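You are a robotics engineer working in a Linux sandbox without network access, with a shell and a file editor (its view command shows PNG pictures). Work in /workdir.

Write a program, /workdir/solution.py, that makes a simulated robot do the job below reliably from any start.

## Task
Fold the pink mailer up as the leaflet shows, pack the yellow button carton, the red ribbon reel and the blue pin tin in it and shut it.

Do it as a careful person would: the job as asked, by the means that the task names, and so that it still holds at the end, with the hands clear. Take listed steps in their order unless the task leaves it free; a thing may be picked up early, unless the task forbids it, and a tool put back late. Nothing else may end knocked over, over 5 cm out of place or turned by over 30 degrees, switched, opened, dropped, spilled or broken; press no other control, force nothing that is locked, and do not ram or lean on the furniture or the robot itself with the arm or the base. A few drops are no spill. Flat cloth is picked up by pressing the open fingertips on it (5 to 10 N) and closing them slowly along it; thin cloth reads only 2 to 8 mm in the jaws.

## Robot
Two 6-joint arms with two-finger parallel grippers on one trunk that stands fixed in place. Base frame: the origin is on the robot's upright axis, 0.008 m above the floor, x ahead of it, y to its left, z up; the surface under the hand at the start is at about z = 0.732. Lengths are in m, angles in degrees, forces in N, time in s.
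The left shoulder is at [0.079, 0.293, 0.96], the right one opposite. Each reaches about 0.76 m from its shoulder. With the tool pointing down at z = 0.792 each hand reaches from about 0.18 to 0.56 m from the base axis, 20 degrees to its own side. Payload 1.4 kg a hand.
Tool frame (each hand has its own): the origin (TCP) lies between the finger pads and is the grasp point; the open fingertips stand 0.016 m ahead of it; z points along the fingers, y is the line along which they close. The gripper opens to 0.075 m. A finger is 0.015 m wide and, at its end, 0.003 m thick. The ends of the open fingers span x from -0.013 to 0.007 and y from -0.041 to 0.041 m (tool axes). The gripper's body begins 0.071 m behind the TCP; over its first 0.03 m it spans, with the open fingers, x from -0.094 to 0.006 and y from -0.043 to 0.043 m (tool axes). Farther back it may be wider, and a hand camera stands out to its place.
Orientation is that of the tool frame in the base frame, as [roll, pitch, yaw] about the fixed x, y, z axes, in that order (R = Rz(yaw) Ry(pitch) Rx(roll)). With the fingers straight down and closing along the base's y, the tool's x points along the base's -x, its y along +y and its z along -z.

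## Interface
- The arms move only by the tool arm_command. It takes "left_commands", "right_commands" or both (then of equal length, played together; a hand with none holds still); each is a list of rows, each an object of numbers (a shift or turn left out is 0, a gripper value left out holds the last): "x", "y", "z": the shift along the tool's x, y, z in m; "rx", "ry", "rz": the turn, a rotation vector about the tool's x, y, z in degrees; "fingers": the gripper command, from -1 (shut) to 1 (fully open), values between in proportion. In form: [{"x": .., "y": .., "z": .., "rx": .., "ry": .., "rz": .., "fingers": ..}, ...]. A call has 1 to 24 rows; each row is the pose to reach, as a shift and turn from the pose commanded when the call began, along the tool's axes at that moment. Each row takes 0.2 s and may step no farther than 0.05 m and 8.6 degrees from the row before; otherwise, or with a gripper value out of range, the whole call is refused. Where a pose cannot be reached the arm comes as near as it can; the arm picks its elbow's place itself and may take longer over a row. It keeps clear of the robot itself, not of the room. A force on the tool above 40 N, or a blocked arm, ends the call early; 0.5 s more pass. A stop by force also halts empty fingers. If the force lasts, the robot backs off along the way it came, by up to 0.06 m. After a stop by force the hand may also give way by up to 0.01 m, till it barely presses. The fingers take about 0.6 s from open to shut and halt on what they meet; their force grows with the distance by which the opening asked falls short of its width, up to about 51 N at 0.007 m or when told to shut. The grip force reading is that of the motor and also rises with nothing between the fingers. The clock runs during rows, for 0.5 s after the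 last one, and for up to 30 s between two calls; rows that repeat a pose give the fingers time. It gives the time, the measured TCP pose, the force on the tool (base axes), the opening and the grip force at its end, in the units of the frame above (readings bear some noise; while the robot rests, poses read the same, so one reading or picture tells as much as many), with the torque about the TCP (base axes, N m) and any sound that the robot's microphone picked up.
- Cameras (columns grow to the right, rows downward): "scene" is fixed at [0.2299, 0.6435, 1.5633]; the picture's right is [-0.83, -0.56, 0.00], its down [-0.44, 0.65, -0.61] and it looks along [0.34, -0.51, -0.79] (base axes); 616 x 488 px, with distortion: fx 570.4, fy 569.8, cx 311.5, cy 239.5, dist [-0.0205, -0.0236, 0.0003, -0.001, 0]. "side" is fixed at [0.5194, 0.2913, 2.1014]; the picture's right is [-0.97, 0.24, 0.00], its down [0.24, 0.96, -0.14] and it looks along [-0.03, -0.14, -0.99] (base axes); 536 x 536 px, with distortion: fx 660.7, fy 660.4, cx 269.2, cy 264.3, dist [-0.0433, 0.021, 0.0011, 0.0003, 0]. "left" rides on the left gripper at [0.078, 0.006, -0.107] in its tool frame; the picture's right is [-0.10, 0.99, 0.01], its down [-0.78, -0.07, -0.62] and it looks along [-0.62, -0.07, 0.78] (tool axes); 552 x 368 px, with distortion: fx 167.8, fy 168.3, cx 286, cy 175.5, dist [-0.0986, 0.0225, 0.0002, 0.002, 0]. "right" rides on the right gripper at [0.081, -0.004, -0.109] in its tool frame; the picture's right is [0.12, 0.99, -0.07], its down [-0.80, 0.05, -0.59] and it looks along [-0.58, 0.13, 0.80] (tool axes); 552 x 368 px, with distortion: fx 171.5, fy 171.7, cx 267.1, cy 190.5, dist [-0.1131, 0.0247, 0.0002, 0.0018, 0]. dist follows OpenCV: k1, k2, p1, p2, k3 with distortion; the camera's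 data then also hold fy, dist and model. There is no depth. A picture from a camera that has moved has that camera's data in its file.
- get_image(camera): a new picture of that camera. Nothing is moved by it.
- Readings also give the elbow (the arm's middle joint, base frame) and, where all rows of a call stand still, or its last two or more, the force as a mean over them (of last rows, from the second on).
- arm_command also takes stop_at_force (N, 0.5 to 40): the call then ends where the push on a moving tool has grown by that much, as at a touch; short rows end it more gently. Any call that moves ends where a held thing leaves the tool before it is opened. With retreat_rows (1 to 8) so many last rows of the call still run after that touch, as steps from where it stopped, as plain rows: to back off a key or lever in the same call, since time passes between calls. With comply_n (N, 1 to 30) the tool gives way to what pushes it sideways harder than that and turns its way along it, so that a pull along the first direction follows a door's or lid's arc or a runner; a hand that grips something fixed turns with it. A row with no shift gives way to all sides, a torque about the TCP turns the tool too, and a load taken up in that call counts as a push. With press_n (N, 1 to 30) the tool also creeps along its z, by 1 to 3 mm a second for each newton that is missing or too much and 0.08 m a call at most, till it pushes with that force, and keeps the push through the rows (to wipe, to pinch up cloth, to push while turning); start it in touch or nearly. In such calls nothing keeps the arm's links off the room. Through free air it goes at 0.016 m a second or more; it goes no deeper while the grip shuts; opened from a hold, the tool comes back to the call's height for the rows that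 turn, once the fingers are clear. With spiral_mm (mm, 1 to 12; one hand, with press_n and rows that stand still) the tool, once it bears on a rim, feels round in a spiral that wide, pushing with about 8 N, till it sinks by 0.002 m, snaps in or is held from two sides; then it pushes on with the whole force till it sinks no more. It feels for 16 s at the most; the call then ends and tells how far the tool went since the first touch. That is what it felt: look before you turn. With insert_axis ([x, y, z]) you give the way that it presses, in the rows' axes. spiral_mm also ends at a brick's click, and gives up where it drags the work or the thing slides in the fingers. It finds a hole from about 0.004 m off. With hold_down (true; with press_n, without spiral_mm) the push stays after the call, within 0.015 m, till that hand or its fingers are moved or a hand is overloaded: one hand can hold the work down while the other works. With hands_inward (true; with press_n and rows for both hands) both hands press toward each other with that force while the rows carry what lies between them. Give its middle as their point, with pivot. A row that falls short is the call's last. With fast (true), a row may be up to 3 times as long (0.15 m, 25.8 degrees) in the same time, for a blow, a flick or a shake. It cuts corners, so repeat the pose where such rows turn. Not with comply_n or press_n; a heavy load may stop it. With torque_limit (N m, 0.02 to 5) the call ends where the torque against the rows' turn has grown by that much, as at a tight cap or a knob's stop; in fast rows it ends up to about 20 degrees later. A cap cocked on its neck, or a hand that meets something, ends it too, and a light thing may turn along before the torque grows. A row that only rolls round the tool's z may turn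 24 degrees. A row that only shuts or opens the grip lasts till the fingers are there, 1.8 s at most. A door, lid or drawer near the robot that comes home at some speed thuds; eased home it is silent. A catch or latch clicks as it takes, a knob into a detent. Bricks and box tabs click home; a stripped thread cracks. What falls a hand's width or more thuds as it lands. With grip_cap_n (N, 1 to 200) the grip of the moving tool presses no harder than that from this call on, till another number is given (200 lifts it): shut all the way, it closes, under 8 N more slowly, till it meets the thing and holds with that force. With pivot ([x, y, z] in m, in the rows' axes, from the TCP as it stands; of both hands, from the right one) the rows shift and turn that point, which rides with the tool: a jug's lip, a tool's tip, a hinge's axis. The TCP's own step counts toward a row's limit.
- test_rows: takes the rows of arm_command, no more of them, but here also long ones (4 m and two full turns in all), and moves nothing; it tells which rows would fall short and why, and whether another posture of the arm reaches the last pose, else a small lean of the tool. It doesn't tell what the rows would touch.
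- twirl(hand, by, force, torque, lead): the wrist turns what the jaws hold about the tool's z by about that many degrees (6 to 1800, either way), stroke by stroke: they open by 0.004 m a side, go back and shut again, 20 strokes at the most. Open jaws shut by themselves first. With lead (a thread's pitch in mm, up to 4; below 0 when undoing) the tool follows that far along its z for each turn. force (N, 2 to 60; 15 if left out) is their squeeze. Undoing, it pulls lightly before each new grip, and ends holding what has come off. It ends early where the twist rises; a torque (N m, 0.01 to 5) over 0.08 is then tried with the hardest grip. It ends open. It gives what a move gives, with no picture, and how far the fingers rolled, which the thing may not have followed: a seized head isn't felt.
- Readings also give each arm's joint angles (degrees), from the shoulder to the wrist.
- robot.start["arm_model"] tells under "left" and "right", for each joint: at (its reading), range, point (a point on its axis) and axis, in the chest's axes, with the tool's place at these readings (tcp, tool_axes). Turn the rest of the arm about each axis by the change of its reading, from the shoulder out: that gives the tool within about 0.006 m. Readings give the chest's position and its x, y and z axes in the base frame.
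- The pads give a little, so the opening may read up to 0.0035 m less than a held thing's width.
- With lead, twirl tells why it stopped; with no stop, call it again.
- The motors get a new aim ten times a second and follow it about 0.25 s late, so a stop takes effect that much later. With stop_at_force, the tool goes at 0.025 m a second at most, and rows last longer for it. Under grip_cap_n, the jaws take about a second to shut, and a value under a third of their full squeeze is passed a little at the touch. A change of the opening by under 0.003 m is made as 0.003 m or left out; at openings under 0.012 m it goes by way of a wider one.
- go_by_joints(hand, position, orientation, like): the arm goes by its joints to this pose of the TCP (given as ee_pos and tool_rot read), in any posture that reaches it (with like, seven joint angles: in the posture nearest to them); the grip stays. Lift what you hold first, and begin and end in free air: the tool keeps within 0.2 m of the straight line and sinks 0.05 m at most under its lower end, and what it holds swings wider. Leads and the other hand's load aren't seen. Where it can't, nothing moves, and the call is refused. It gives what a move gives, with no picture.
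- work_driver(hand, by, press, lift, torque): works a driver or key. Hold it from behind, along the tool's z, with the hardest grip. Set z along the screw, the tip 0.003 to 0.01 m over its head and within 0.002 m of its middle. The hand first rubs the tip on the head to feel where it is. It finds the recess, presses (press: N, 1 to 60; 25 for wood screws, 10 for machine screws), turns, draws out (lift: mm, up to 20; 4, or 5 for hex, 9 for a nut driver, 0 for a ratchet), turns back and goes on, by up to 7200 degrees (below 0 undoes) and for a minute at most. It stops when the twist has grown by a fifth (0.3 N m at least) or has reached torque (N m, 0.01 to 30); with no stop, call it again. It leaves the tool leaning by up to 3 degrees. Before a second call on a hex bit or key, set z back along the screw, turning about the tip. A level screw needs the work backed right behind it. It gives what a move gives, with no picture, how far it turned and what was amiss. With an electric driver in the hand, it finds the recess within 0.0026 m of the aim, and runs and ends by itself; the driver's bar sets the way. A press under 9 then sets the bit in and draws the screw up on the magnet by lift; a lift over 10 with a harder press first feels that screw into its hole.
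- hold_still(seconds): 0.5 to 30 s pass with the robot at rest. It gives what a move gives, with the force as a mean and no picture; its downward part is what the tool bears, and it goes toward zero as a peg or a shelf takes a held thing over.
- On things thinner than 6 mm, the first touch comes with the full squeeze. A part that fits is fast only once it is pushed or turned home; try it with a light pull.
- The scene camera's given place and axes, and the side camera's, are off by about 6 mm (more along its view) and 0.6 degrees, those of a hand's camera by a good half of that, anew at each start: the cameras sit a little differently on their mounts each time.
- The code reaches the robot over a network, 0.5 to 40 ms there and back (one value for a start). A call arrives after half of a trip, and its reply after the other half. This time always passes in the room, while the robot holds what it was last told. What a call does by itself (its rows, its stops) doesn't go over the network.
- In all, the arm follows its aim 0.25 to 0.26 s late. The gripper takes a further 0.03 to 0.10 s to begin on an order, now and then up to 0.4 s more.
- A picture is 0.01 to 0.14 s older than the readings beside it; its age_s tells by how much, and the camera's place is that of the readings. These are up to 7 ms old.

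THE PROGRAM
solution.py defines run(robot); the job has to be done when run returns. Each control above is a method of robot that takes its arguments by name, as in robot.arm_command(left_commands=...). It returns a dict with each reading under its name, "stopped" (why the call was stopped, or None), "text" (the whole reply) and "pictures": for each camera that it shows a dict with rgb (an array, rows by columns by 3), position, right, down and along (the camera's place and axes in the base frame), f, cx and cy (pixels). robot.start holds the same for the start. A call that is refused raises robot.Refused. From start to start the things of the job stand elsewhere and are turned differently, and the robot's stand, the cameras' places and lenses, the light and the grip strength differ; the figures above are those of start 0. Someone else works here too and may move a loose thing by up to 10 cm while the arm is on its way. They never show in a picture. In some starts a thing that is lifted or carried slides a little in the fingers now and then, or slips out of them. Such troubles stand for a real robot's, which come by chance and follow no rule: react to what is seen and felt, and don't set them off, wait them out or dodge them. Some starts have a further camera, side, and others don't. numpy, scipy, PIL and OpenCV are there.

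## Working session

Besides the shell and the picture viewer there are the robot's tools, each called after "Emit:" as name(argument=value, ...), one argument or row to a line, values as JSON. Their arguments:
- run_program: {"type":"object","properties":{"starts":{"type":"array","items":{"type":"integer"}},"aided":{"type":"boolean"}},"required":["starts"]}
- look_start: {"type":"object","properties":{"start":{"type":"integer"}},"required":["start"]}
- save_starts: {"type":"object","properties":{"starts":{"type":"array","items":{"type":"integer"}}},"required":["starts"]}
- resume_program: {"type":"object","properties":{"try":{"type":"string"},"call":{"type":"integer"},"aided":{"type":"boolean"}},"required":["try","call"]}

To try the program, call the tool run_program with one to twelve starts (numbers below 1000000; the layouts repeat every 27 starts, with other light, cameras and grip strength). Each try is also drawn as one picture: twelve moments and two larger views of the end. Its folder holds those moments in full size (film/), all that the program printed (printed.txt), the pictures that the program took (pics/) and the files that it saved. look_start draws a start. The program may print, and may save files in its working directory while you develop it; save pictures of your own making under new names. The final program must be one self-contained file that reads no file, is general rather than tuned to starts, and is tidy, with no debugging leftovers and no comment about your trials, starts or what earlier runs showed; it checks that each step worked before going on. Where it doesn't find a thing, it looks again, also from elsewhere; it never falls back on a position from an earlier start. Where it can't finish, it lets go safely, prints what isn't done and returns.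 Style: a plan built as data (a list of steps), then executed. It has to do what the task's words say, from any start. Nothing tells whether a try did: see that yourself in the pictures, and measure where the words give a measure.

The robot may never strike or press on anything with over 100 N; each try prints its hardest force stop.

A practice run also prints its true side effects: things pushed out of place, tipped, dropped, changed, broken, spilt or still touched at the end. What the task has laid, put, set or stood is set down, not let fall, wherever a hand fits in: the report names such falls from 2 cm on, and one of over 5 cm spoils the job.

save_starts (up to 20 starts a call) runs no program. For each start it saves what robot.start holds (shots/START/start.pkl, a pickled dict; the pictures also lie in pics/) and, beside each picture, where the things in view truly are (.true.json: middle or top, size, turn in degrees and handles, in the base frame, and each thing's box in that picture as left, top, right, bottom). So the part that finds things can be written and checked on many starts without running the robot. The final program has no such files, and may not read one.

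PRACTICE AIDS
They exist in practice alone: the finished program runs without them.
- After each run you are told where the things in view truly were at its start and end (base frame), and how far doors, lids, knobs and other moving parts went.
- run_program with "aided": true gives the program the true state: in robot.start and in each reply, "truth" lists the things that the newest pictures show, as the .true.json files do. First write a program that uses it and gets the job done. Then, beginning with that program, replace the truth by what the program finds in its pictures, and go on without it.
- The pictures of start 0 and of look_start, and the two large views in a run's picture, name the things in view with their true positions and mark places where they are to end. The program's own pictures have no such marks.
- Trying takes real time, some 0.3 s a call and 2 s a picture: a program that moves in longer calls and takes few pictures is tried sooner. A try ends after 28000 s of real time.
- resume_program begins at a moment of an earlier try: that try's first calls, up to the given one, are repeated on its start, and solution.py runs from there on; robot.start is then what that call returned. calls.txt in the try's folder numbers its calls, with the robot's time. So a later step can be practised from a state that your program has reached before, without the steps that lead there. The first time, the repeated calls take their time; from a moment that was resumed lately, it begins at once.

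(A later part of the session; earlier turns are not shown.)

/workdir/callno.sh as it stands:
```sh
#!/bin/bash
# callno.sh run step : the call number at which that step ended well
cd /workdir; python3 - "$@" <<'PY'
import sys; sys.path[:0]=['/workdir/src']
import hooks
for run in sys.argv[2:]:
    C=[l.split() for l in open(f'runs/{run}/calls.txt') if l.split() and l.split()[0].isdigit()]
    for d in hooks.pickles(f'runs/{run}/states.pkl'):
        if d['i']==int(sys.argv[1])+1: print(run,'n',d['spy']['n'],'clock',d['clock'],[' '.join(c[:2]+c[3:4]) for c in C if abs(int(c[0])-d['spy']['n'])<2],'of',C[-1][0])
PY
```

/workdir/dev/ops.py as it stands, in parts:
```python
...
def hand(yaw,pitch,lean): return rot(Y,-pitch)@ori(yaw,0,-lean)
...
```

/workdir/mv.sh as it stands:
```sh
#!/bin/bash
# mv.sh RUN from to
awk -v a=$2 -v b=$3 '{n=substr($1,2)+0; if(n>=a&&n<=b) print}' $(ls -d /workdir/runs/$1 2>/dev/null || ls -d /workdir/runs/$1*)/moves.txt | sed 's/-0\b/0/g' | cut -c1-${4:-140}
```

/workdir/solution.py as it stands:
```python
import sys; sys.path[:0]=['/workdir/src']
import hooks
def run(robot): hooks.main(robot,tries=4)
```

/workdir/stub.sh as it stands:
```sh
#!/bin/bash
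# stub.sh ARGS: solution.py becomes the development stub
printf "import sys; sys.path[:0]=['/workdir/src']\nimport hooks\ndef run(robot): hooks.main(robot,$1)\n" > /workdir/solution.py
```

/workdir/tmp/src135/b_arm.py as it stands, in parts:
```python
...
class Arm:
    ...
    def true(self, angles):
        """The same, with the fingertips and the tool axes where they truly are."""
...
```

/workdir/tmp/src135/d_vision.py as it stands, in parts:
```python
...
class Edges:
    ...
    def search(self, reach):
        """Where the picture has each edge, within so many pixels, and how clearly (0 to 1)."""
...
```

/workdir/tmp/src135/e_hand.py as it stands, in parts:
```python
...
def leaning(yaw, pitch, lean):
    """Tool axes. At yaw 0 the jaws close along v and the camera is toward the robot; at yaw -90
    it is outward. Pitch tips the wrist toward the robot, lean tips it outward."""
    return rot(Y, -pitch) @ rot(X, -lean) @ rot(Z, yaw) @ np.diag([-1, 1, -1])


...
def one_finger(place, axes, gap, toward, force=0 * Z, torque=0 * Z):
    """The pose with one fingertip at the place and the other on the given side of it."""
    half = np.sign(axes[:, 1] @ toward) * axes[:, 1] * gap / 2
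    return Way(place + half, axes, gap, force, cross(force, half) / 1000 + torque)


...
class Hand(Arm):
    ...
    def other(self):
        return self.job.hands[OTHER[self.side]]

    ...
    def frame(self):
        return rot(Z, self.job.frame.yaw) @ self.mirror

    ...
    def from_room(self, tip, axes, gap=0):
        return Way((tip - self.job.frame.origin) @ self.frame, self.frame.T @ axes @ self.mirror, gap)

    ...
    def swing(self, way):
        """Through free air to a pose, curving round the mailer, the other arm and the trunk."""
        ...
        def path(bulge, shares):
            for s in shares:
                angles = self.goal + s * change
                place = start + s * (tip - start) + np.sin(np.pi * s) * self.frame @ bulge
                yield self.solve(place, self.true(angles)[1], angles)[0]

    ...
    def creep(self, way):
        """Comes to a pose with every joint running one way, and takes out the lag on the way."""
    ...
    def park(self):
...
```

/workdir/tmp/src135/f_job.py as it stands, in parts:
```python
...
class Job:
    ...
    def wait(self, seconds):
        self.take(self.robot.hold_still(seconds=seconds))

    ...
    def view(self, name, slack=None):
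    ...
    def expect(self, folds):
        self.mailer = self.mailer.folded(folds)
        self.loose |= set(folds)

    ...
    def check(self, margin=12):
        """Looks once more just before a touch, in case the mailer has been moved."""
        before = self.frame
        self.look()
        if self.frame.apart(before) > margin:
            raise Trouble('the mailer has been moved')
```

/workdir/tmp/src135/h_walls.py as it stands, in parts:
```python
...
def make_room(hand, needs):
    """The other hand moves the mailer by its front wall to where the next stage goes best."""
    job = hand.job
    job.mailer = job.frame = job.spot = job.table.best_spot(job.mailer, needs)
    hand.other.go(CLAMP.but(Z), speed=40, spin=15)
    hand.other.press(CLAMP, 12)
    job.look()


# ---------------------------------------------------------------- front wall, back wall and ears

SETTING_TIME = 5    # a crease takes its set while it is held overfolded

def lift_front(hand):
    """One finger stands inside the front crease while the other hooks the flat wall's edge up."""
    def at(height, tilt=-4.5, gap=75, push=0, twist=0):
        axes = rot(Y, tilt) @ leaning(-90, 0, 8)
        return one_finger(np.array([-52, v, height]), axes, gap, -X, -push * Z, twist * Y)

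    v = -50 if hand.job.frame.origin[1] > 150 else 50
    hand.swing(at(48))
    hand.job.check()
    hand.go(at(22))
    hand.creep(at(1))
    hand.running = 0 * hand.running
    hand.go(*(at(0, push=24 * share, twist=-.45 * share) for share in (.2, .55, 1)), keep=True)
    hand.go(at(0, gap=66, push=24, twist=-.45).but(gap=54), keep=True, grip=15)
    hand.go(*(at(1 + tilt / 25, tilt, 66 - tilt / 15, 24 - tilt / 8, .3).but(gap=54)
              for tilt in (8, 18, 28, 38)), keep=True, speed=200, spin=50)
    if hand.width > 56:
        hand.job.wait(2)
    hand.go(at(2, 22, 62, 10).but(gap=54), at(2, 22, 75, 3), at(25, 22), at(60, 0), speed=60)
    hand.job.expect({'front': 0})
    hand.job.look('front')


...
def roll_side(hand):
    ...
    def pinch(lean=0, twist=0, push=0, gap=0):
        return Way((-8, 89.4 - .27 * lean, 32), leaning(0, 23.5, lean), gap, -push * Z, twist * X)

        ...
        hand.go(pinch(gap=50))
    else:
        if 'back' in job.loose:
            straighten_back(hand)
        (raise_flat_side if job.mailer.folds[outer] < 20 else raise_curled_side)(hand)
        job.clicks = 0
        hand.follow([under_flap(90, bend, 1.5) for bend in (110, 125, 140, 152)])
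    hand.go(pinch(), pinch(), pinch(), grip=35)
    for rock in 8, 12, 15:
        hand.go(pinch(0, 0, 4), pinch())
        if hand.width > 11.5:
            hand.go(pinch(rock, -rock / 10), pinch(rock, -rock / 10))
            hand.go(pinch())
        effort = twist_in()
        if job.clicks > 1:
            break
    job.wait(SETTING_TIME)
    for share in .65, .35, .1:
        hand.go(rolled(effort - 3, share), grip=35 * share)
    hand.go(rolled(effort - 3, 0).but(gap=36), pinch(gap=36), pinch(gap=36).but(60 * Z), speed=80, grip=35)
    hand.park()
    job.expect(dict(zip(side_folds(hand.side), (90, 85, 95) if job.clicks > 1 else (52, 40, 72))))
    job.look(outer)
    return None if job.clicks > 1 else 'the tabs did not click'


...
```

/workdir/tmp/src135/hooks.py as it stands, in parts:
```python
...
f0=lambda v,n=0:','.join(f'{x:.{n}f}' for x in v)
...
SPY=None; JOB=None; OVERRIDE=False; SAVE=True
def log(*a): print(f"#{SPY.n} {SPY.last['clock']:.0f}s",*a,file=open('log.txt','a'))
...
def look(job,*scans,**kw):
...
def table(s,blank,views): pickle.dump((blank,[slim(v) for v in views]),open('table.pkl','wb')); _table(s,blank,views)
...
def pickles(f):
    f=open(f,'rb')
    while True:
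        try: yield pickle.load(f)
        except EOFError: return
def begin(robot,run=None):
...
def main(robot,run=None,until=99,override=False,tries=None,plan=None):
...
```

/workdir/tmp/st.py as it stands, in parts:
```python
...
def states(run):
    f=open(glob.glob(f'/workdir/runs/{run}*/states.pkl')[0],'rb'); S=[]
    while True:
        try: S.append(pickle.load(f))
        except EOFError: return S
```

```bash
cd /workdir && cat > tmp/rollc.py <<'E'
import sys,glob,re
for d in sorted(sum((glob.glob(f'runs/{r}_*') for r in sys.argv[1:]),[])):
    try: mv=open(d+'/moves.txt').read().splitlines()
    except: continue
    st={}; out=[]; n=0; prev=''
    for l in mv+['end']:
        for k,v in re.findall(r'(\w+)=(-?\d+)',l): st[k]=int(v)
        if 'roll_side' in l and 'raise_' in prev: out.append(f"| {l.split()[2]} c{re.search(r' c(\S+)',l).group(1)} b{st.get('back')}")
        if 'twist_in' in l: n+=1
        elif n and 'twist_in' in prev: out.append(f'n{n}'); n=0
        prev=l
    print(d[5:],' '.join(out))
E
python3 tmp/rollc.py 132 133 134 135; ./mv.sh 135_start62 586 616 | cut -c1-110;  ./mv.sh 135_start62 760 850 | awk 'NR<24 || NR%3==0' | cut -c1-120
```

```text
132_start57 | r c2,2,0,-0 b86 n9 | l c2,-3,0,-1 b86 n7
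132_start58 | r c-1,4,0,0 b83 n7 | l c1,0,0,0 b86 n6
132_start60 | r c-0,3,0,-0 b85 n7 | l c-1,-0,0,-0 b88 n7
132_start61 | r c1,5,0,2 b87 n11 n8 | l c-1,-1,0,-0 b87 n6
132_start62 
132_start65 | r c0,1,0,0 b85 n9 | l c-0,0,0,0 b88 n9
132_start66 | r c1,5,0,0 b85 n10 | l c1,0,0,-0 b88 n7
132_start67 | r c-0,2,0,-0 b84 n7 | l c-1,-3,0,-1 b88 n11
133_start62 | r c5,7,0,1 b83 n10 | l c3,-2,0,-1 b87 n7
133_start68 | r c3,3,0,1 b84 n10 | l c2,-2,0,-0 b87 n10
133_start69 | r c3,6,0,1 b83 n9 | l c-0,-1,0,0 b86 n9
133_start72 | r c2,-1,0,-0 b84 n10 | l c-1,-1,0,-1 b87 n13
133_start73 | r c-0,2,0,1 b84 n13 | l c-1,-2,0,-0 b88 n9
133_start84 | r c-1,4,0,0 b85 n6 | l c3,-3,0,-1 b88 n7
133_start87 | r c1,-1,0,0 b82 n6 | l c-1,-3,0,-0 b88 n7
133_start93 | r c2,1,0,-1 b85 n10 | l c-1,-1,0,-0 b88 n10
134_start62 
134_start74 | r c2,2,0,1 b84 n10 | l c-2,1,0,-1 b87 n10
134_start75 | r c-1,2,0,0 b84 n7 | l c-1,-2,0,-0 b87 n6
134_start76 | r c3,1,0,0 b85 n10 | l c-2,-2,0,0 b88 n8
134_start84 | r c2,2,0,0 b85 n10 | l c3,-5,0,-1 b88 n8
134_start87 | r c2,-2,0,1 b83 n9 | l c1,-2,0,0 b86 n7
135_start111 | r c3,4,0,0 b84 n6 | l c2,-4,0,-1 b88 n7
135_start62 | r c6,9,0,1 b83 n11 n11 n11 | r c-0,-0,0,-0 b83 n11 n11 n11 | r c-0,-0,0,-0 b83 n11 n11 n11 | r c0,-0,0,-0 b83 n11 n11 n11
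135_start74 | r c2,2,0,1 b84 n10 | l c-0,-1,0,-0 b88 n11
135_start75 | r c0,0,0,0 b82 n8 | l c-2,-2,0,-0 b88 n6
135_start76 | r c2,1,0,0 b83 n8 | l c-1,-3,0,0 b86 n7
135_start77 | r c3,5,0,1 b85 n8 | l c1,-4,0,-0 b88 n8
135_start78 | r c1,3,0,1 b85 n11 n6 | l c0,1,0,-1 b87 n10
135_start87 
#591 make_room:46 l -60,39,32 e-1,1,1 f1,-1,-1 g3 c2,5,0,0 
#593 make_room:47 l -59,41,29 e0,3,-1 f0,-2,-12 g3 c3,6,0,0 
#595 make_room:47 l -59,41,29 e0,3,-1 f0,-2,-12 g3 c3,6,0,0 
#601 straighten_back:179 r 158,168,172 e1,-2,3 f0,1,0 g0 c1,0,0,0 lid=0
#605 straighten_back:180 r 120,169,199 e7,-2,12 f1,0,-2 g0 c1,0,0,0 back=83
#607 straighten_back:182 r -3,191,129 e-3,1,-1 f0,0,0 g0 c1,0,0,0 
#613 raise_flat_side:205 r -14,244,59 e-2,2,-1 f1,-1,-1 g0 c0,-1,0,0 
#615 raise_flat_side:206 l -60,44,36 e-1,1,-2 f1,0,2 g3 c3,9,8,1 Louter=4
#766 straighten_back:179 r 108,167,193 e2,-3,3 f1,0,0 g0 c0,-1,0,0 
#770 straighten_back:180 r 116,172,190 e3,2,2 f0,-1,0 g0 c0,-1,0,0 
#772 straighten_back:182 r -1,191,127 e-1,1,-3 f0,0,1 g0 c0,-1,0,0 
#778 raise_curled_side:222 r -22,143,108 e-1,1,0 f1,-1,-1 g72 c0,-1,0,0 
#780 raise_curled_side:223 r -21,114,53 e1,2,0 f0,-1,-1 g72 c0,-1,0,0 
#782 raise_curled_side:224 r -18,95,73 e4,-8,10 f-1,-1,1 g72 c0,-1,0,0 Router=62
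#784 raise_curled_side:224 r -20,97,69 e2,-6,6 f0,0,1 g72 c0,-1,0,0 Router=58
#786 raise_curled_side:224 r -22,101,64 e-1,-2,2 f-1,0,1 g72 c0,-1,0,0 Router=53
#788 raise_curled_side:224 r -14,91,74 e6,-4,10 f0,0,-1 g67 c0,0,0,0 Router=64
#790 raise_curled_side:224 r -22,95,63 e-3,0,-2 f0,0,0 g67 c0,0,0,0 Router=57
#792 raise_curled_side:224 r -23,88,62 e-4,0,-2 f1,0,0 g62 c0,0,0,0 Router=67
#794 raise_curled_side:224 r -22,89,62 e-4,1,-3 f1,0,-1 g62 c0,0,0,0 
#796 raise_curled_side:224 r -13,80,60 e3,1,-4 f0,0,1 g56 c0,0,0,0 Router=75
#798 raise_curled_side:224 r -13,80,61 e4,1,-3 f0,0,1 g56 c0,0,0,0 
#800 raise_curled_side:224 r -16,70,62 e-1,-1,0 f0,0,0 g52 c0,0,0,0 Rbear=89 Router=86
#802 roll_side:260 r -17,80,50 e-8,4,1 f2,1,-3 g55 c0,0,0,0 Rinner=78 Router=76 Rtop=38
#804 roll_side:260 r -13,80,50 e-4,3,1 f2,1,-4 g55 c0,0,0,0 
#806 roll_side:260 r -11,80,49 e-1,4,0 f2,0,-4 g55 c0,0,0,0 
#808 roll_side:260 r -3,75,44 e7,-2,3 f1,1,-3 g46 c0,0,0,0 Rbear=96 Rinner=87 Router=85 Rtop=35
#810 roll_side:260 r -4,75,43 e7,-2,2 f0,1,-3 g46 c0,0,0,0 
#812 roll_side:260 r -5,78,41 e5,1,0 f0,1,-3 g46 c0,0,0,0 Rbear=88 Rinner=93
#814 roll_side:260 r -5,78,40 e5,1,0 f-1,1,-2 g46 c0,0,0,0 
#816 roll_side:260 r -13,87,27 e-2,10,-7 f-1,1,-1 g35 c0,0,0,0 Rinner=104 Router=89 Rtop=56
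#818 roll_side:260 r -14,85,28 e-3,8,-6 f-1,1,0 g35 c0,0,0,0 
#824 roll_side:261 r -13,87,32 e-5,-3,0 f2,0,-1 g9 c1,0,0,0 Rfear=90 Rinner=117 Rtop=63
#830 twist_in:244 r -16,91,29 e-8,1,-3 f0,2,-12 g9 c1,0,1,0 
#836 twist_in:244 r -16,91,29 e-8,0,-3 f-1,4,-12 g9 c1,-1,1,0 
#842 twist_in:244 r -16,92,27 e-8,-1,-5 f-2,4,-12 g9 c1,-1,1,0 
#848 twist_in:244 r -17,94,26 e-9,0,-6 f-2,5,-12 g10 c1,-1,1,0 
```

```bash
cd /workdir && for r in 133_start62 135_start78 132_start61; do echo $r; grep -E 'roll_side|twist_in' runs/$r/moves.txt | grep ' r ' | sed 's/-0\b/0/g; s/roll_side/R/; s/twist_in/T/' | tail -n +5 | cut -d' ' -f2,4- | head -28; done; echo; grep -E 'roll_side|twist_in' runs/135_start62/moves.txt | sed 's/-0\b/0/g; s/roll_side/R/; s/twist_in/T/' | cut -d' ' -f2,4- | sed -n 5,21p; grep -c click runs/135_start62/log.txt
```

```text
133_start62
R:256 -8,74,35 e3,-4,1 f-1,2,-2 g36 c5,7,0,1 Rinner=50 Rtop=89
R:256 -8,76,34 e4,-5,4 f-1,2,-2 g29 c5,7,0,1 Rinner=58
R:256 -12,83,25 e0,3,-5 f-1,3,-1 g29 c5,7,0,1 Rinner=74
R:256 -11,84,26 e0,3,-4 f-1,3,0 g29 c5,7,0,1 
R:256 -13,83,26 e-1,2,-3 f-1,3,0 g29 c5,7,0,1 
R:257 -15,79,29 e-7,-10,-3 f1,1,1 g14 c6,6,0,1 Rinner=97 Rtop=75
R:259 -14,79,29 e-6,-10,-3 f1,1,1 g13 c6,6,0,1 
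R:261 -14,80,31 e-6,-7,-1 f3,0,1 g12 c7,6,1,1 Rinner=112 Rtop=64
R:262 -14,84,29 e-6,-5,-3 f0,1,1 g9 c7,5,0,0 Rinner=106 Rtop=75
T:237 -16,85,25 e-8,-4,-7 f1,3,-11 g9 c7,5,0,0 
T:240 -16,86,24 e-8,-4,-8 f0,3,-11 g9 c7,5,0,0 Rtop=76
T:240 -16,86,25 e-8,-4,-7 f-1,4,-11 g9 c7,5,0,0 Router=90
T:240 -16,86,25 e-8,-5,-7 f-1,4,-11 g9 c7,5,0,0 
T:240 -16,87,24 e-8,-5,-8 f-2,4,-11 g9 c7,5,0,0 Rinner=103 Rtop=77
T:240 -16,87,24 e-8,-5,-8 f-2,5,-10 g9 c7,5,0,0 
T:240 -17,87,24 e-8,-5,-8 f-2,5,-11 g10 c7,5,0,0 Rtop=79
T:240 -17,88,24 e-9,-6,-8 f-3,5,-11 g10 c7,5,0,0 
T:240 -17,88,24 e-9,-6,-8 f-3,6,-11 g10 c7,4,0,0 
T:240 -17,88,24 e-9,-5,-8 f-3,6,-11 g10 c7,4,0,0 
R:268 -17,87,25 e-9,-6,-7 f0,5,-6 g10 c7,4,0,0 
R:268 -16,85,27 e-7,-7,-5 f0,4,-2 g10 c7,4,0,0 back=87
R:268 -14,85,28 e-6,-7,-4 f0,3,0 g10 c7,4,0,0 
R:269 -3,85,99 e5,-4,7 f0,-1,-1 g36 c7,4,0,0 Rinner=100
R:270 0,191,127 e0,1,-3 f0,0,1 g0 c7,4,0,0 
135_start78
R:260 -7,77,41 e3,0,0 f0,1,-3 g47 c1,3,0,1 Rbear=89 Rtop=88
R:260 -7,78,35 e4,0,1 f0,1,-2 g35 c1,3,0,1 Rinner=45 Rtop=94
R:260 -8,80,33 e4,-1,3 f0,2,-3 g28 c1,3,0,1 Rinner=53 Rtop=96
R:260 -8,81,31 e3,1,2 f0,2,-3 g28 c1,3,0,1 Rtop=97
R:261 -8,82,30 e0,-7,-2 f0,2,1 g19 c1,2,0,1 Rinner=69 Rtop=94
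R:263 -9,82,30 e-1,-7,-2 f0,1,1 g19 c1,2,0,1 
R:265 -9,84,32 e-1,-4,0 f1,-2,1 g14 c1,3,0,1 Rinner=95 Rtop=76
R:266 -10,85,32 e-2,-5,0 f-1,0,0 g14 c1,2,0,0 Rtop=74
T:241 -11,87,31 e-3,-2,-1 f-1,1,-12 g13 c1,2,0,0 
T:244 -12,88,30 e-4,-2,-2 f-2,2,-12 g13 c1,2,0,0 Rinner=99 Rtop=73
T:244 -11,89,30 e-3,-2,-2 f-2,3,-12 g14 c1,2,0,0 
T:244 -11,89,30 e-3,-2,-2 f-3,3,-12 g14 c1,2,0,0 Rbear=92 Rfear=93
T:244 -12,89,30 e-4,-2,-2 f-2,3,-12 g15 c1,2,0,0 Rtop=72
T:244 -11,90,30 e-3,-2,-2 f-3,3,-12 g16 c1,2,0,0 Rinner=102
T:244 -10,94,30 e-2,2,-2 f-3,4,-11 g14 c1,2,0,0 Rfear=90 Rinner=108
T:244 -10,95,30 e-2,2,-2 f-3,4,-12 g15 c1,2,0,0 Rinner=103 Rtop=78
T:244 -9,96,30 e-1,3,-2 f-4,4,-12 g15 c1,2,0,0 
T:244 -10,96,30 e-2,3,-2 f-4,5,-12 g15 c1,2,0,0 
T:244 -10,97,30 e-2,3,-2 f-4,5,-12 g15 c1,2,0,0 
R:263 -10,88,30 e-2,-1,-2 f0,1,1 g9 c1,2,0,0 Rinner=108 Rtop=72
T:241 -11,90,29 e-3,0,-3 f-1,2,-11 g9 c1,2,0,0 
T:244 -12,91,28 e-4,1,-4 f-1,2,-11 g9 c1,2,0,0 Rinner=106 Rtop=74
T:244 -12,92,28 e-4,1,-4 f-2,3,-11 g9 c1,2,0,0 Rtop=76
T:244 -12,92,28 e-4,1,-4 f-2,3,-11 g10 c1,2,0,0 Rinner=101 Rtop=80
T:244 -12,93,27 e-4,1,-5 f-2,3,-11 g12 c1,2,0,0 Rinner=97 Rtop=83
T:244 -12,94,28 e-4,2,-4 f-2,3,-12 g13 c1,2,0,0 Rinner=94 Rtop=87
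R:272 -12,92,29 e-4,0,-3 f-1,3,-7 g11 c0,2,0,0 
R:272 -11,90,29 e-3,-1,-3 f0,2,-3 g11 c0,2,0,0 
132_start61
R:256 -8,79,38 e2,2,-3 f0,2,-2 g46 c1,5,0,2 
R:256 -10,76,36 e2,-1,2 f0,2,-2 g35 c1,5,0,1 Rinner=40
R:256 -10,80,31 e2,-1,1 f0,2,-2 g28 c1,5,0,1 Rinner=56
R:257 -10,80,31 e-2,-10,-1 f0,2,2 g19 c1,4,0,1 Rinner=66 Rtop=96
R:259 -10,80,31 e-2,-10,-1 f1,2,1 g19 c1,4,0,1 
R:261 -9,81,33 e-1,-6,1 f1,-1,0 g14 c2,5,0,2 Rinner=94 Rtop=76
R:262 -10,82,33 e-2,-7,1 f-1,0,0 g13 c1,4,0,1 
T:237 -13,84,30 e-5,-5,-2 f0,2,-12 g13 c1,4,0,1 
T:240 -12,85,30 e-4,-5,-2 f-2,2,-11 g13 c1,4,0,1 Rinner=98 Rtop=73
T:240 -13,85,31 e-5,-5,-1 f-2,3,-12 g14 c1,4,0,1 
T:240 -13,86,31 e-5,-5,-1 f-2,3,-12 g14 c1,4,0,1 Rbear=92 Rfear=93
T:240 -13,86,31 e-5,-6,-1 f-2,3,-12 g15 c1,4,0,1 
T:240 -13,86,31 e-5,-6,-1 f-3,3,-12 g15 c1,4,0,1 Rtop=72
T:240 -11,91,31 e-3,-2,-1 f-2,5,-12 g13 c1,4,0,1 Rfear=90 Rinner=107
T:240 -11,92,31 e-3,-1,-1 f-2,5,-11 g14 c1,4,0,1 Rinner=103 Rtop=78
T:240 -11,92,31 e-3,-1,-1 f-3,5,-12 g14 c1,4,0,1 
T:240 -10,92,31 e-2,-1,-1 f-3,5,-12 g14 c1,4,0,1 
T:240 -10,92,31 e-2,-1,-1 f-3,6,-12 g14 c1,4,0,1 
R:259 -10,85,33 e-2,-5,1 f1,1,0 g8 c1,4,0,1 Rbear=90 Rinner=115 Rtop=65
T:237 -12,86,31 e-4,-3,-1 f0,3,-11 g9 c1,4,0,1 
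T:240 -11,88,30 e-3,-2,-2 f-1,3,-11 g9 c1,4,0,1 Rinner=112 Rtop=68
T:240 -11,89,30 e-3,-2,-2 f-1,3,-11 g9 c1,4,0,1 Rtop=70
T:240 -12,88,30 e-4,-3,-2 f-1,4,-12 g10 c1,4,0,1 Rinner=108 Rtop=72
T:240 -12,89,30 e-4,-2,-2 f-2,4,-12 g11 c1,4,0,1 Rinner=105 Rtop=75
T:240 -11,90,30 e-3,-2,-2 f-2,4,-12 g12 c1,4,0,1 Rinner=100 Rtop=80
T:240 -12,90,30 e-4,-3,-2 f-3,4,-11 g13 c1,4,0,1 Rinner=97 Rtop=83
T:240 -12,91,30 e-4,-2,-2 f-3,5,-11 g14 c1,4,0,1 Rinner=93 Rtop=88
R:268 -12,90,30 e-4,-2,-2 f0,4,-7 g13 c1,3,0,1 

R:260 -11,76,35 e0,-1,1 f0,1,-1 g35 c5,8,0,1 Rinner=74 Rtop=73
R:260 -11,80,32 e1,-1,2 f0,2,-1 g28 c5,8,0,1 Rinner=84 Rtop=75
R:261 -12,81,33 e-4,-9,1 f2,1,0 g9 c5,7,0,0 Rinner=110 Rtop=70
R:263 -12,81,33 e-4,-9,1 f2,1,0 g9 c5,6,0,0 
T:241 -15,82,30 e-7,-7,-2 f1,2,-12 g9 c6,5,0,0 
T:244 -14,85,29 e-6,-5,-3 f0,3,-12 g9 c6,5,0,0 
T:244 -14,86,29 e-5,-5,-3 f-1,4,-12 g9 c6,5,0,0 
T:244 -13,86,28 e-5,-5,-4 f-1,4,-11 g9 c6,5,0,0 Router=90
T:244 -13,86,28 e-5,-6,-4 f-2,4,-11 g9 c6,5,0,0 
T:244 -14,86,27 e-5,-6,-5 f-2,4,-11 g9 c6,5,0,0 
T:244 -14,87,27 e-5,-6,-5 f-2,5,-11 g9 c6,5,0,0 Rtop=71
T:244 -14,86,27 e-6,-7,-5 f-2,5,-11 g9 c6,5,0,0 
T:244 -14,88,26 e-6,-5,-6 f-2,5,-11 g10 c6,5,0,0 Rtop=72
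T:244 -14,87,27 e-6,-6,-5 f-2,6,-11 g10 c6,5,0,0 
T:244 -14,88,27 e-6,-6,-5 f-2,6,-11 g10 c6,4,0,0 Rinner=108
R:263 -12,83,32 e-4,-7,0 f1,2,0 g9 c6,5,0,0 Rinner=113 Rtop=67
T:241 -14,84,29 e-6,-6,-3 f0,3,-11 g9 c6,5,0,0 
4
```

```bash
cd /workdir && cat > tmp/lf.py <<'E'
import sys,glob,re
for d in sorted(sum((glob.glob(f'runs/{r}*') for r in sys.argv[1:]),[])):
    try: mv=[l for l in open(d+'/moves.txt') if 'lift_front' in l]
    except: continue
    lg=[l for l in open(d+'/log.txt') if 'lift_front' in l and '[2]' in l]
    for x in lg:
        n=int(x.split()[0][1:]); L=[l.split() for l in mv if n-20<int(l.split()[0][1:])<=n][-4:]
        print(d[5:].replace('start',''),re.findall(r'\d{3},-?\d+,-?\d+',x)[-1],' | '.join(f"{l[3]} {l[6]} {' '.join(k[6:] for k in l[8:] if k.startswith('front'))}" for l in L[:3]).replace('-0 ','0 '),'->',(re.findall(r'front=(\d+)',x) or ['-'])[0])
E
python3 tmp/lf.py 13[1-5]_start60 13[345]_start87 135_start[167] 134_start[678][2456]
```

```text
131_60 474,215,5 -94,-47,-6 g74  | -94,-49,-5 g62  | -81,-51,14 g56 12 -> 12
132_60 474,215,5 -96,-47,-6 g74  | -95,-49,-5 g64  | -80,-50,13 g53 12 -> 12
133_87 466,82,1 -92,52,-7 g75  | -91,51,-6 g71  | -73,49,11 g52  -> -
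133_87 466,81,1 -93,52,-6 g75  | -91,52,-6 g70  | -82,51,11 g54 7 -> 7
133_87 467,82,1 -93,52,-6 g74  | -91,53,-7 g70  | -83,51,14 g58 43 -> 20
134_62 365,212,22 -94,-50,-4 g72  | -92,-50,-5 g63  | -82,-48,16 g58 42 -> 19
134_74 393,171,2 -94,-51,-5 g74  | -95,-50,-6 g63  | -81,-49,13 g54 5 -> 5
134_74 393,171,2 -94,-53,-5 g74  | -94,-51,-6 g63  | -82,-49,15 g59 47 -> 22
134_75 469,87,4 -94,51,-7 g75  | -91,51,-7 g70  | -79,51,11 g53 7 -> 7
134_75 471,87,4 -93,51,-7 g75  | -91,51,-7 g70  | -82,53,14 g57 37 -> 16
134_76 379,173,10 -95,-47,-6 g72  | -93,-48,-4 g65  | -81,-49,16 g56 9 -> 9
134_76 379,173,10 -94,-49,-5 g74  | -93,-50,-4 g63  | -83,-50,18 g58 52 -> 26
134_84 372,156,15 -90,-50,6 g73  | -90,-49,0 g73  | -95,-44,-6 g72  -> -
134_84 370,156,15 -94,-46,-5 g73  | -94,-48,-4 g63  | -83,-48,16 g58 42 -> 19
134_87 464,109,6 -94,51,-6 g75  | -90,51,-6 g68  | -83,50,15 g59 39 -> 17
135_111 374,155,3 -95,-48,-5 g74  | -95,-50,-4 g64  | -83,-50,16 g58 41 -> 19
135_62 366,212,21 -93,-50,-4 g72  | -92,-50,-5 g63  | -83,-49,16 g59 41 -> 19
135_74 394,170,2 -94,-51,-5 g74  | -94,-51,-6 g63  | -80,-49,13 g54 5 -> 6
135_74 393,171,2 -94,-52,-5 g74  | -95,-51,-6 g62  | -81,-50,15 g59 47 -> 22
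135_75 470,88,4 -94,51,-6 g75  | -91,50,-6 g69  | -80,50,12 g53 8 -> 8
135_75 472,88,4 -94,51,-6 g75  | -91,50,-5 g71  | -82,52,15 g57 40 -> 18
135_76 381,173,10 -94,-48,-5 g72  | -93,-48,-5 g65  | -81,-49,15 g54 7 -> 7
135_76 381,173,10 -93,-49,-5 g74  | -93,-49,-4 g64  | -83,-49,18 g58 50 -> 24
135_77 456,200,8 -99,-45,-7 g75  | -96,-46,-6 g62  | -84,-47,14 g58 38 -> 16
135_78 455,156,2 -94,-47,-6 g74  | -94,-49,-4 g65  | -86,-50,16 g59 35 -> 14
135_87 464,158,9 -92,-47,-8 g75  | -93,-47,-7 g74  | -75,-49,11 g54  -> -
135_87 463,157,9 -94,-47,-8 g75  | -94,-47,-8 g72  | -78,-50,11 g55  -> -
135_87 463,157,8 -94,-48,-7 g75  | -93,-47,-7 g72  | -77,-49,11 g55  -> -
135_87 463,157,8 -93,-47,-7 g75  | -92,-47,-7 g72  | -77,-48,11 g55  -> -
135_87 463,157,8 -93,-48,-7 g75  | -92,-48,-7 g72  | -76,-50,11 g54  -> -
135_87 462,157,8 -93,-47,-7 g75  | -93,-48,-7 g72  | -76,-49,11 g55  -> -
135_87 461,157,8 -92,-48,-7 g75  | -91,-48,-7 g71  | -75,-49,11 g52  -> -
135_87 461,157,8 -94,-47,-7 g75  | -92,-46,-7 g69  | -77,-48,11 g54  -> -
```

```bash
cd /workdir && python3 - <<'E'
import sys; sys.path[:0]=['tmp']; from sub import *
sub('src/h_walls.py',("""    for rock in 8, 12, 15:
        hand.go(pinch(0, 0, 4), pinch())
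""","""    for rock, grip in (8, 35), (12, 26), (15, 19):    # the twist has to prise the jaws apart a little
        hand.go(pinch(0, 0, 4), pinch(), grip=grip)
"""),("grip=35 * share)","grip=grip * share)"))
E
./callno.sh 12 135_start62; ./stub.sh "'135',until=15,tries=2"; ls runs/135_start87/film | head -30
```

```text
135_start62 n 599 clock 439.3 ['598 439.4 get_image', '599 439.4 get_image', '600 439.7 test_rows'] of 1207
00_0s.png
01_31s.png
02_67s.png
03_91s.png
04_110s.png
05_135s.png
06_155s.png
07_183s.png
08_198s.png
09_212s.png
10_226s.png
11_227s.png
```

```bash
cd /workdir && cat > tmp/exp.py <<'E'
import sys; sys.path[:0]=['/workdir/src']
import hooks
from hooks import *
def run(robot):
    if robot.start['clock']>400: return hooks.main(robot,'135',until=15,tries=2)
    job,i=begin(robot,'135'); hand=job.hands['left']; hand.other.park(); job.loose|={'front'}
    def tell(t):
        w=hand.from_room(*hand.true(hand.angles)[:2]); z=w.axes[:,2]
        log(t,f0(w.place,1),'tilt %.1f'%np.degrees(np.arctan2(-z[0],-z[2])),'g%.1f'%hand.width,'F',hooks.SPY.last['left_gripper_force'],'front',hooks.SPY.ang.get('front'))
    def at(height, tilt=-4.5, gap=75, push=0, twist=0):
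        axes = rot(Y, tilt) @ leaning(-90, 0, 8)
        return one_finger(np.array([-52, v, height]), axes, gap, -X, -push * Z, twist * Y)
    v=-50
    hand.swing(at(48)); job.check(); hand.go(at(22)); hand.creep(at(1)); tell('down')
    hand.running = 0 * hand.running
    hand.go(*(at(0, push=24 * share, twist=-.45 * share) for share in (.2, .55, 1)), keep=True); tell('press')
    hand.go(at(0, gap=66, push=24, twist=-.45).but(gap=54), keep=True, grip=15); tell('hook')
    job.wait(1.5); tell('wait'); job.view('left'); job.view('right')
    for tilt in (-4,2,8,18,28,38):
        hand.go(at(1 + tilt / 25, tilt, 66 - tilt / 15, 24 - tilt / 8, min(.3,tilt/20)).but(gap=54), keep=True, speed=200, spin=50); tell(f'tilt{tilt}')
    hand.go(at(2, 22, 62, 10).but(gap=54), at(2, 22, 75, 3), at(25, 22), at(60, 0), speed=60); tell('end')
E
cp tmp/exp.py solution.py; ./callno.sh 1 135_start87
```

```text
135_start87 n 145 clock 110.1 ['144 110.2 get_image', '145 110.2 get_image', '146 110.4 test_rows'] of 371
```

Emit:
resume_program(
  try="135_start87",
  call=145,
  aided=true,
)

```text
start 87: the program ran to its end; ended at 131 s after 35 calls; force stops 0; side effects: none; picture: runs/136_start87/film.png
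truly, at the start (base frame, m): pink mailer middle [0.451, 0.136, 0.732], turned -73.0 degrees; yellow button carton middle [0.698, -0.179, 0.748], turned 75.0 degrees; pink mailer inside top [0.455, 0.137, 0.734], turned -73.0 degrees; red ribbon reel middle [0.535, -0.164, 0.748], turned 7.0 degrees; blue pin tin middle [0.607, -0.198, 0.747], turned -150.0 degrees; pink mailer front wall middle [0.365, 0.108, 0.732], turned to -0.0 degrees (shut 90.0, open 0.0); pink mailer right front ear middle [0.401, -0.002, 0.732], turned to -0.0 degrees (shut 90.0, open 0.0); pink mailer left front ear middle [0.331, 0.22, 0.732], turned to -0.0 degrees (shut 90.0, open 0.0); pink mailer right outer wall middle [0.488, 0.016, 0.732], turned to -0.0 degrees (shut 90.0, open 0.0); pink mailer left outer wall middle [0.413, 0.255, 0.732], turned to -0.0 degrees (shut 90.0, open 0.0); pink mailer right wall top middle [0.499, -0.017, 0.732], turned to 0.0 degrees (shut 90.0, open 0.0); pink mailer left wall top middle [0.403, 0.288, 0.732], turned to 0.0 degrees (shut 90.0, open 0.0); pink mailer right inner wall middle [0.509, -0.05, 0.732], turned to 0.0 degrees (shut 90.0, open 0.0); pink mailer back wall middle [0.537, 0.163, 0.732], turned to -0.0 degrees (shut 90.0, open 0.0); pink mailer left inner wall middle [0.392, 0.321, 0.732], turned to 0.0 degrees (shut 90.0, open 0.0); pink mailer right back ear middle [0.571, 0.052, 0.732], turned to 0.0 degrees (shut 90.0, open 0.0)
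truly, at the end (base frame, m): pink mailer middle [0.47, 0.153, 0.732], turned -81.0 degrees; yellow button carton middle [0.698, -0.179, 0.748], turned 75.0 degrees; pink mailer inside top [0.474, 0.154, 0.734], turned -81.0 degrees; red ribbon reel middle [0.535, -0.164, 0.748], turned 7.0 degrees; blue pin tin middle [0.607, -0.198, 0.747], turned -150.0 degrees; pink mailer front wall middle [0.381, 0.14, 0.732], turned to 0.0 degrees (shut 90.0, open 0.0); pink mailer right front ear middle [0.4, 0.025, 0.732], turned to 0.0 degrees (shut 90.0, open 0.0); pink mailer right outer wall middle [0.489, 0.03, 0.732], turned to 0.0 degrees (shut 90.0, open 0.0); pink mailer right inner wall middle [0.5, -0.038, 0.732], turned to -0.0 degrees (shut 90.0, open 0.0); pink mailer right wall top middle [0.495, -0.005, 0.732], turned to 0.1 degrees (shut 90.0, open 0.0); pink mailer left front ear middle [0.364, 0.255, 0.732], turned to 0.0 degrees (shut 90.0, open 0.0); pink mailer right back ear middle [0.576, 0.052, 0.732], turned to 0.0 degrees (shut 90.0, open 0.0); pink mailer back wall middle [0.56, 0.167, 0.732], turned to 0.0 degrees (shut 90.0, open 0.0); pink mailer left outer wall middle [0.451, 0.277, 0.732], turned to 0.0 degrees (shut 90.0, open 0.0); notions board middle [0.61, -0.182, 0.735], turned -84.0 degrees; pink mailer left wall top middle [0.446, 0.311, 0.732], turned to 0.1 degrees (shut 90.0, open 0.0)
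truly, parts that move: pink mailer front wall turns from 90 (shut) to 0 (open) degrees: -0 at the start, -0 to -0 on the way, 0 at the end; pink mailer right front ear turns from 90 (shut) to 0 (open) degrees: -0 at the start, -0 to -0 on the way, 0 at the end; pink mailer left front ear turns from 90 (shut) to 0 (open) degrees: -0 at the start, -0 to -0 on the way, 0 at the end; pink mailer right outer wall turns from 90 (shut) to 0 (open) degrees: -0 at the start, -0 to -0 on the way, 0 at the end; pink mailer left outer wall turns from 90 (shut) to 0 (open) degrees: -0 at the start, -0 to -0 on the way, 0 at the end; pink mailer right wall top turns from 90 (shut) to 0 (open) degrees: 0 at the start, 0 to 0.1 on the way, 0.1 at the end; pink mailer left wall top turns from 90 (shut) to 0 (open) degrees: 0 at the start, 0 to 0.1 on the way, 0.1 at the end; pink mailer right inner wall turns from 90 (shut) to 0 (open) degrees: 0 at the start, 0 to 0 on the way, -0 at the end
```

```bash
cd /workdir && cat runs/136*/log.txt; ls runs/136*/pics | tail
```

```text
#145 110s resumed 2 110.1 0.0,0.0,0.0,0.0,0.0,0.0
#159 119s down -89.3,-49.3,-2.8 tilt -4.3 g75.0 F 0.0 front 0.0
#161 120s press -92.9,-48.5,-7.2 tilt -3.6 g75.0 F 0.0 front 0.0
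#163 121s hook -93.1,-47.8,-7.0 tilt -2.9 g73.9 F 10.5 front 0.0
#164 123s wait -92.9,-48.0,-6.7 tilt -2.9 g73.9 F 10.3 front 0.0
#168 123s tilt-4 -93.1,-47.9,-6.6 tilt -2.4 g73.7 F 10.1 front 0.0
#170 124s tilt2 -86.9,-47.9,-3.4 tilt 3.2 g59.4 F 0.1 front 0.0
#172 125s tilt8 -82.7,-48.7,-0.5 tilt 8.0 g54.4 F 0.1 front 0.0
#174 126s tilt18 -80.0,-49.6,3.8 tilt 17.7 g54.0 F 0.1 front 0.0
#176 127s tilt28 -77.5,-49.5,8.1 tilt 27.5 g53.8 F 0.0 front 0.0
#178 128s tilt38 -74.7,-49.5,10.9 tilt 31.5 g54.0 F 0.0 front 0.0
#180 131s end -92.7,-50.4,60.8 tilt 0.8 g75.0 F 0.1 front 0.0
171_right.json
171_right.png
172_left.json
172_left.png
173_side.json
173_side.png
186_left.json
186_left.png
187_right.json
187_right.png
```

```bash
cd /workdir && python3 - <<'E'
import cv2,numpy as np
a=cv2.imread('runs/136_start87/pics/186_left.png'); b=cv2.imread('runs/136_start87/pics/187_right.png')
h,w=a.shape[:2]
a=cv2.resize(a[h//2-70:h//2+80,w//2-110:w//2+110],None,fx=3,fy=3,interpolation=cv2.INTER_CUBIC)
b=cv2.resize(b,None,fx=450/b.shape[0],fy=450/b.shape[0])
cv2.imwrite('tmp/a.png',np.hstack([a,b]))
E
```

```text
(no output)
```

View /workdir/tmp/a.png

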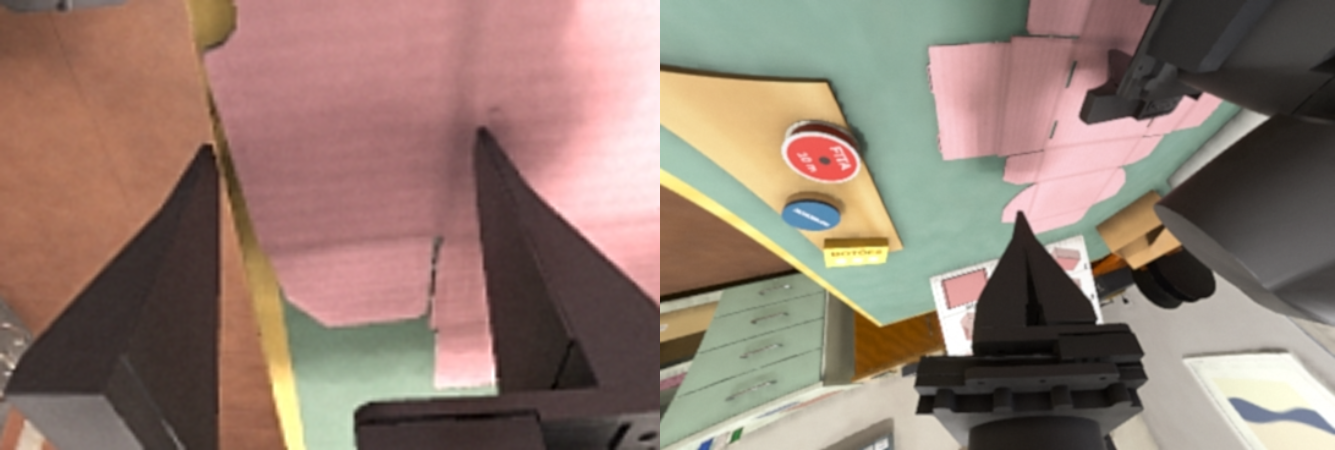

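```bash
cd /workdir && cat > tmp/edge.py <<'E'
import sys,glob; sys.path[:0]=['src']
from hooks import *
for d in sorted(sum((glob.glob(f'runs/{r}*') for r in sys.argv[1:]),[])):
    s=[x for x in pickles(d+'/states.pkl') if x['i']==2][0]['job']; m=s.mailer; v=-50 if m.origin[1]>150 else 50
    print(d[5:],f0(m.origin[:2]),'%.0f'%s.table.at(s.table.to_edge,m.origin+rot(Z,m.yaw)@(-122,v,0)),end=' ; ')
E
OMP_NUM_THREADS=1 python3 tmp/edge.py 131 133 134 135; python3 - <<'E'
import sys; sys.path[:0]=['tmp']; from sub import *
sub('src/h_walls.py',("""    v = -50 if hand.job.frame.origin[1] > 150 else 50
    hand.swing(at(48))
    hand.job.check()
""","""    job = hand.job
    v = -50 if job.frame.origin[1] > 150 else 50
    to_edge = job.table.at(job.table.to_edge, job.frame.origin + hand.frame @ (-122, v, 0))
    hand.swing(at(48))
    if job.misses and job.mailer.folds['front'] < 3 and abs(to_edge) < 18:
        # The finger hooks the table's edge, unless the wall juts out past that.
        hand.go(at(0), at(0, push=10), at(0).but(-14 * X, force=(-4, 0, -10)), at(0).but(-14 * X), at(48))
        job.look()
    job.check()
"""),("""    if hand.width > 56:
        hand.job.wait(2)
    hand.go(at(2, 22, 62, 10).but(gap=54), at(2, 22, 75, 3), at(25, 22), at(60, 0), speed=60)
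    hand.job.expect({'front': 0})
    hand.job.look('front')""","""    if hand.width > 56:
        job.wait(2)
    hand.go(at(2, 22, 62, 10).but(gap=54), at(2, 22, 75, 3), at(25, 22), at(60, 0), speed=60)
    job.expect({'front': 0})
    job.look('front')"""))
E
./stub.sh "'135',until=6,tries=4"
```

```text
131_start54 394,188 9 ; 131_start55 379,167 24 ; 131_start56 411,217 24 ; 131_start59 386,154 38 ; 131_start60 473,215 -3 ; 131_start63 406,157 33 ; 131_start64 390,155 24 ; 131_start66 384,57 -5 ; 133_start62 368,213 77 ; 133_start68 366,193 75 ; 133_start69 372,182 68 ; 133_start72 417,219 10 ; 133_start73 389,203 4 ; 133_start84 371,162 54 ; 133_start87 467,81 -39 ; 133_start93 389,72 -2 ; 134_start62 366,212 77 ; 134_start74 393,170 66 ; 134_start75 469,87 -12 ; 134_start76 380,173 67 ; 134_start84 372,157 55 ; 134_start87 464,108 -27 ; 135_start111 376,155 43 ; 135_start62 367,213 77 ; 135_start74 393,170 66 ; 135_start75 469,88 -11 ; 135_start76 380,173 68 ; 135_start77 456,200 11 ; 135_start78 456,156 4 ; 135_start87 464,157 -8 ; 
```

Emit:
resume_program(
  try="135_start87",
  call=145,
  aided=true,
)

```text
start 87: the program ran to its end; ended at 242 s after 229 calls; force stops 0; side effects: notions mailer front is still touched; picture: runs/137_start87/film.png
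truly, at the start (base frame, m): pink mailer middle [0.451, 0.136, 0.732], turned -73.0 degrees; yellow button carton middle [0.698, -0.179, 0.748], turned 75.0 degrees; pink mailer inside top [0.455, 0.137, 0.734], turned -73.0 degrees; red ribbon reel middle [0.535, -0.164, 0.748], turned 7.0 degrees; blue pin tin middle [0.607, -0.198, 0.747], turned -150.0 degrees; pink mailer front wall middle [0.365, 0.108, 0.732], turned to -0.0 degrees (shut 90.0, open 0.0); pink mailer right front ear middle [0.401, -0.002, 0.732], turned to -0.0 degrees (shut 90.0, open 0.0); pink mailer left front ear middle [0.331, 0.22, 0.732], turned to -0.0 degrees (shut 90.0, open 0.0); pink mailer right outer wall middle [0.488, 0.016, 0.732], turned to -0.0 degrees (shut 90.0, open 0.0); pink mailer left outer wall middle [0.413, 0.255, 0.732], turned to -0.0 degrees (shut 90.0, open 0.0); pink mailer right wall top middle [0.499, -0.017, 0.732], turned to 0.0 degrees (shut 90.0, open 0.0); pink mailer left wall top middle [0.403, 0.288, 0.732], turned to 0.0 degrees (shut 90.0, open 0.0); pink mailer right inner wall middle [0.509, -0.05, 0.732], turned to 0.0 degrees (shut 90.0, open 0.0); pink mailer back wall middle [0.537, 0.163, 0.732], turned to -0.0 degrees (shut 90.0, open 0.0); pink mailer left inner wall middle [0.392, 0.321, 0.732], turned to 0.0 degrees (shut 90.0, open 0.0); pink mailer right back ear middle [0.571, 0.052, 0.732], turned to 0.0 degrees (shut 90.0, open 0.0)
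truly, at the end (base frame, m): pink mailer middle [0.445, 0.104, 0.732], turned -86.0 degrees; yellow button carton middle [0.698, -0.179, 0.748], turned 75.0 degrees; pink mailer inside top [0.449, 0.104, 0.734], turned -86.0 degrees; red ribbon reel middle [0.535, -0.164, 0.748], turned 7.0 degrees; blue pin tin middle [0.607, -0.198, 0.747], turned -150.0 degrees; pink mailer front wall middle [0.386, 0.1, 0.764], turned to 89.1 degrees (shut 90.0, open 0.0); pink mailer left front ear middle [0.378, 0.216, 0.763], turned to 0.0 degrees (shut 90.0, open 0.0); pink mailer left outer wall middle [0.437, 0.229, 0.733], turned to 0.4 degrees (shut 90.0, open 0.0); pink mailer left wall top middle [0.434, 0.263, 0.733], turned to 0.1 degrees (shut 90.0, open 0.0); pink mailer right inner wall middle [0.458, -0.09, 0.733], turned to -0.0 degrees (shut 90.0, open 0.0); pink mailer right front ear middle [0.394, -0.016, 0.763], turned to 0.0 degrees (shut 90.0, open 0.0); pink mailer right wall top middle [0.456, -0.056, 0.733], turned to 0.0 degrees (shut 90.0, open 0.0); pink mailer back wall middle [0.532, 0.11, 0.747], turned to 26.8 degrees (shut 90.0, open 0.0); pink mailer right outer wall middle [0.453, -0.021, 0.733], turned to 0.6 degrees (shut 90.0, open 0.0); pink mailer left inner wall middle [0.432, 0.298, 0.733], turned to -0.0 degrees (shut 90.0, open 0.0); pink mailer left back ear middle [0.523, 0.226, 0.746], turned to 0.4 degrees (shut 90.0, open 0.0)
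truly, parts that move: pink mailer front wall turns from 90 (shut) to 0 (open) degrees: -0 at the start, -0 to 122.8 on the way, 89.1 at the end; pink mailer right front ear turns from 90 (shut) to 0 (open) degrees: -0 at the start, -0 to -0 on the way, 0 at the end; pink mailer left front ear turns from 90 (shut) to 0 (open) degrees: -0 at the start, -0 to -0 on the way, 0 at the end; pink mailer right outer wall turns from 90 (shut) to 0 (open) degrees: -0 at the start, -0 to 0.7 on the way, 0.6 at the end; pink mailer left outer wall turns from 90 (shut) to 0 (open) degrees: -0 at the start, -0 to 0.4 on the way, 0.4 at the end; pink mailer right wall top turns from 90 (shut) to 0 (open) degrees: 0 at the start, 0 to 0.1 on the way, 0 at the end; pink mailer left wall top turns from 90 (shut) to 0 (open) degrees: 0 at the start, 0 to 0.1 on the way, 0.1 at the end; pink mailer right inner wall turns from 90 (shut) to 0 (open) degrees: 0 at the start, 0 to 0 on the way, -0 at the end
lift the front wall off the table: the front crease stands at -1 degrees
```

```bash
cd /workdir && cut -c1-150 runs/137*/log.txt; python3 tmp/lf.py 137; ./stub.sh "'135',until=15,tries=2"
```

```text
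#145 110s resumed 2 110.1 0.0,0.0,0.0,0.0,0.0,0.0
#171 125s [2] lift_front left FAIL the front crease stands at -1 degrees 463,157,9
#206 146s [2] lift_front left ok 459,157,8 front=17
#297 193s [3] fold_front right ok 479,157,17 front=71
#335 215s [4] make_room right ok 429,108,3 front=88
#374 242s [5] lift_back right ok 439,109,4 back=27
#374 242s end real 270 cpu 10
137_87 463,157,9 -93,-48,-7 g75  | -92,-47,-7 g74  | -77,-49,11 g53  -> -
137_87 459,157,8 -93,-49,-7 g75  | -90,-48,-7 g68  | -84,-49,14 g58 38 -> 17
```

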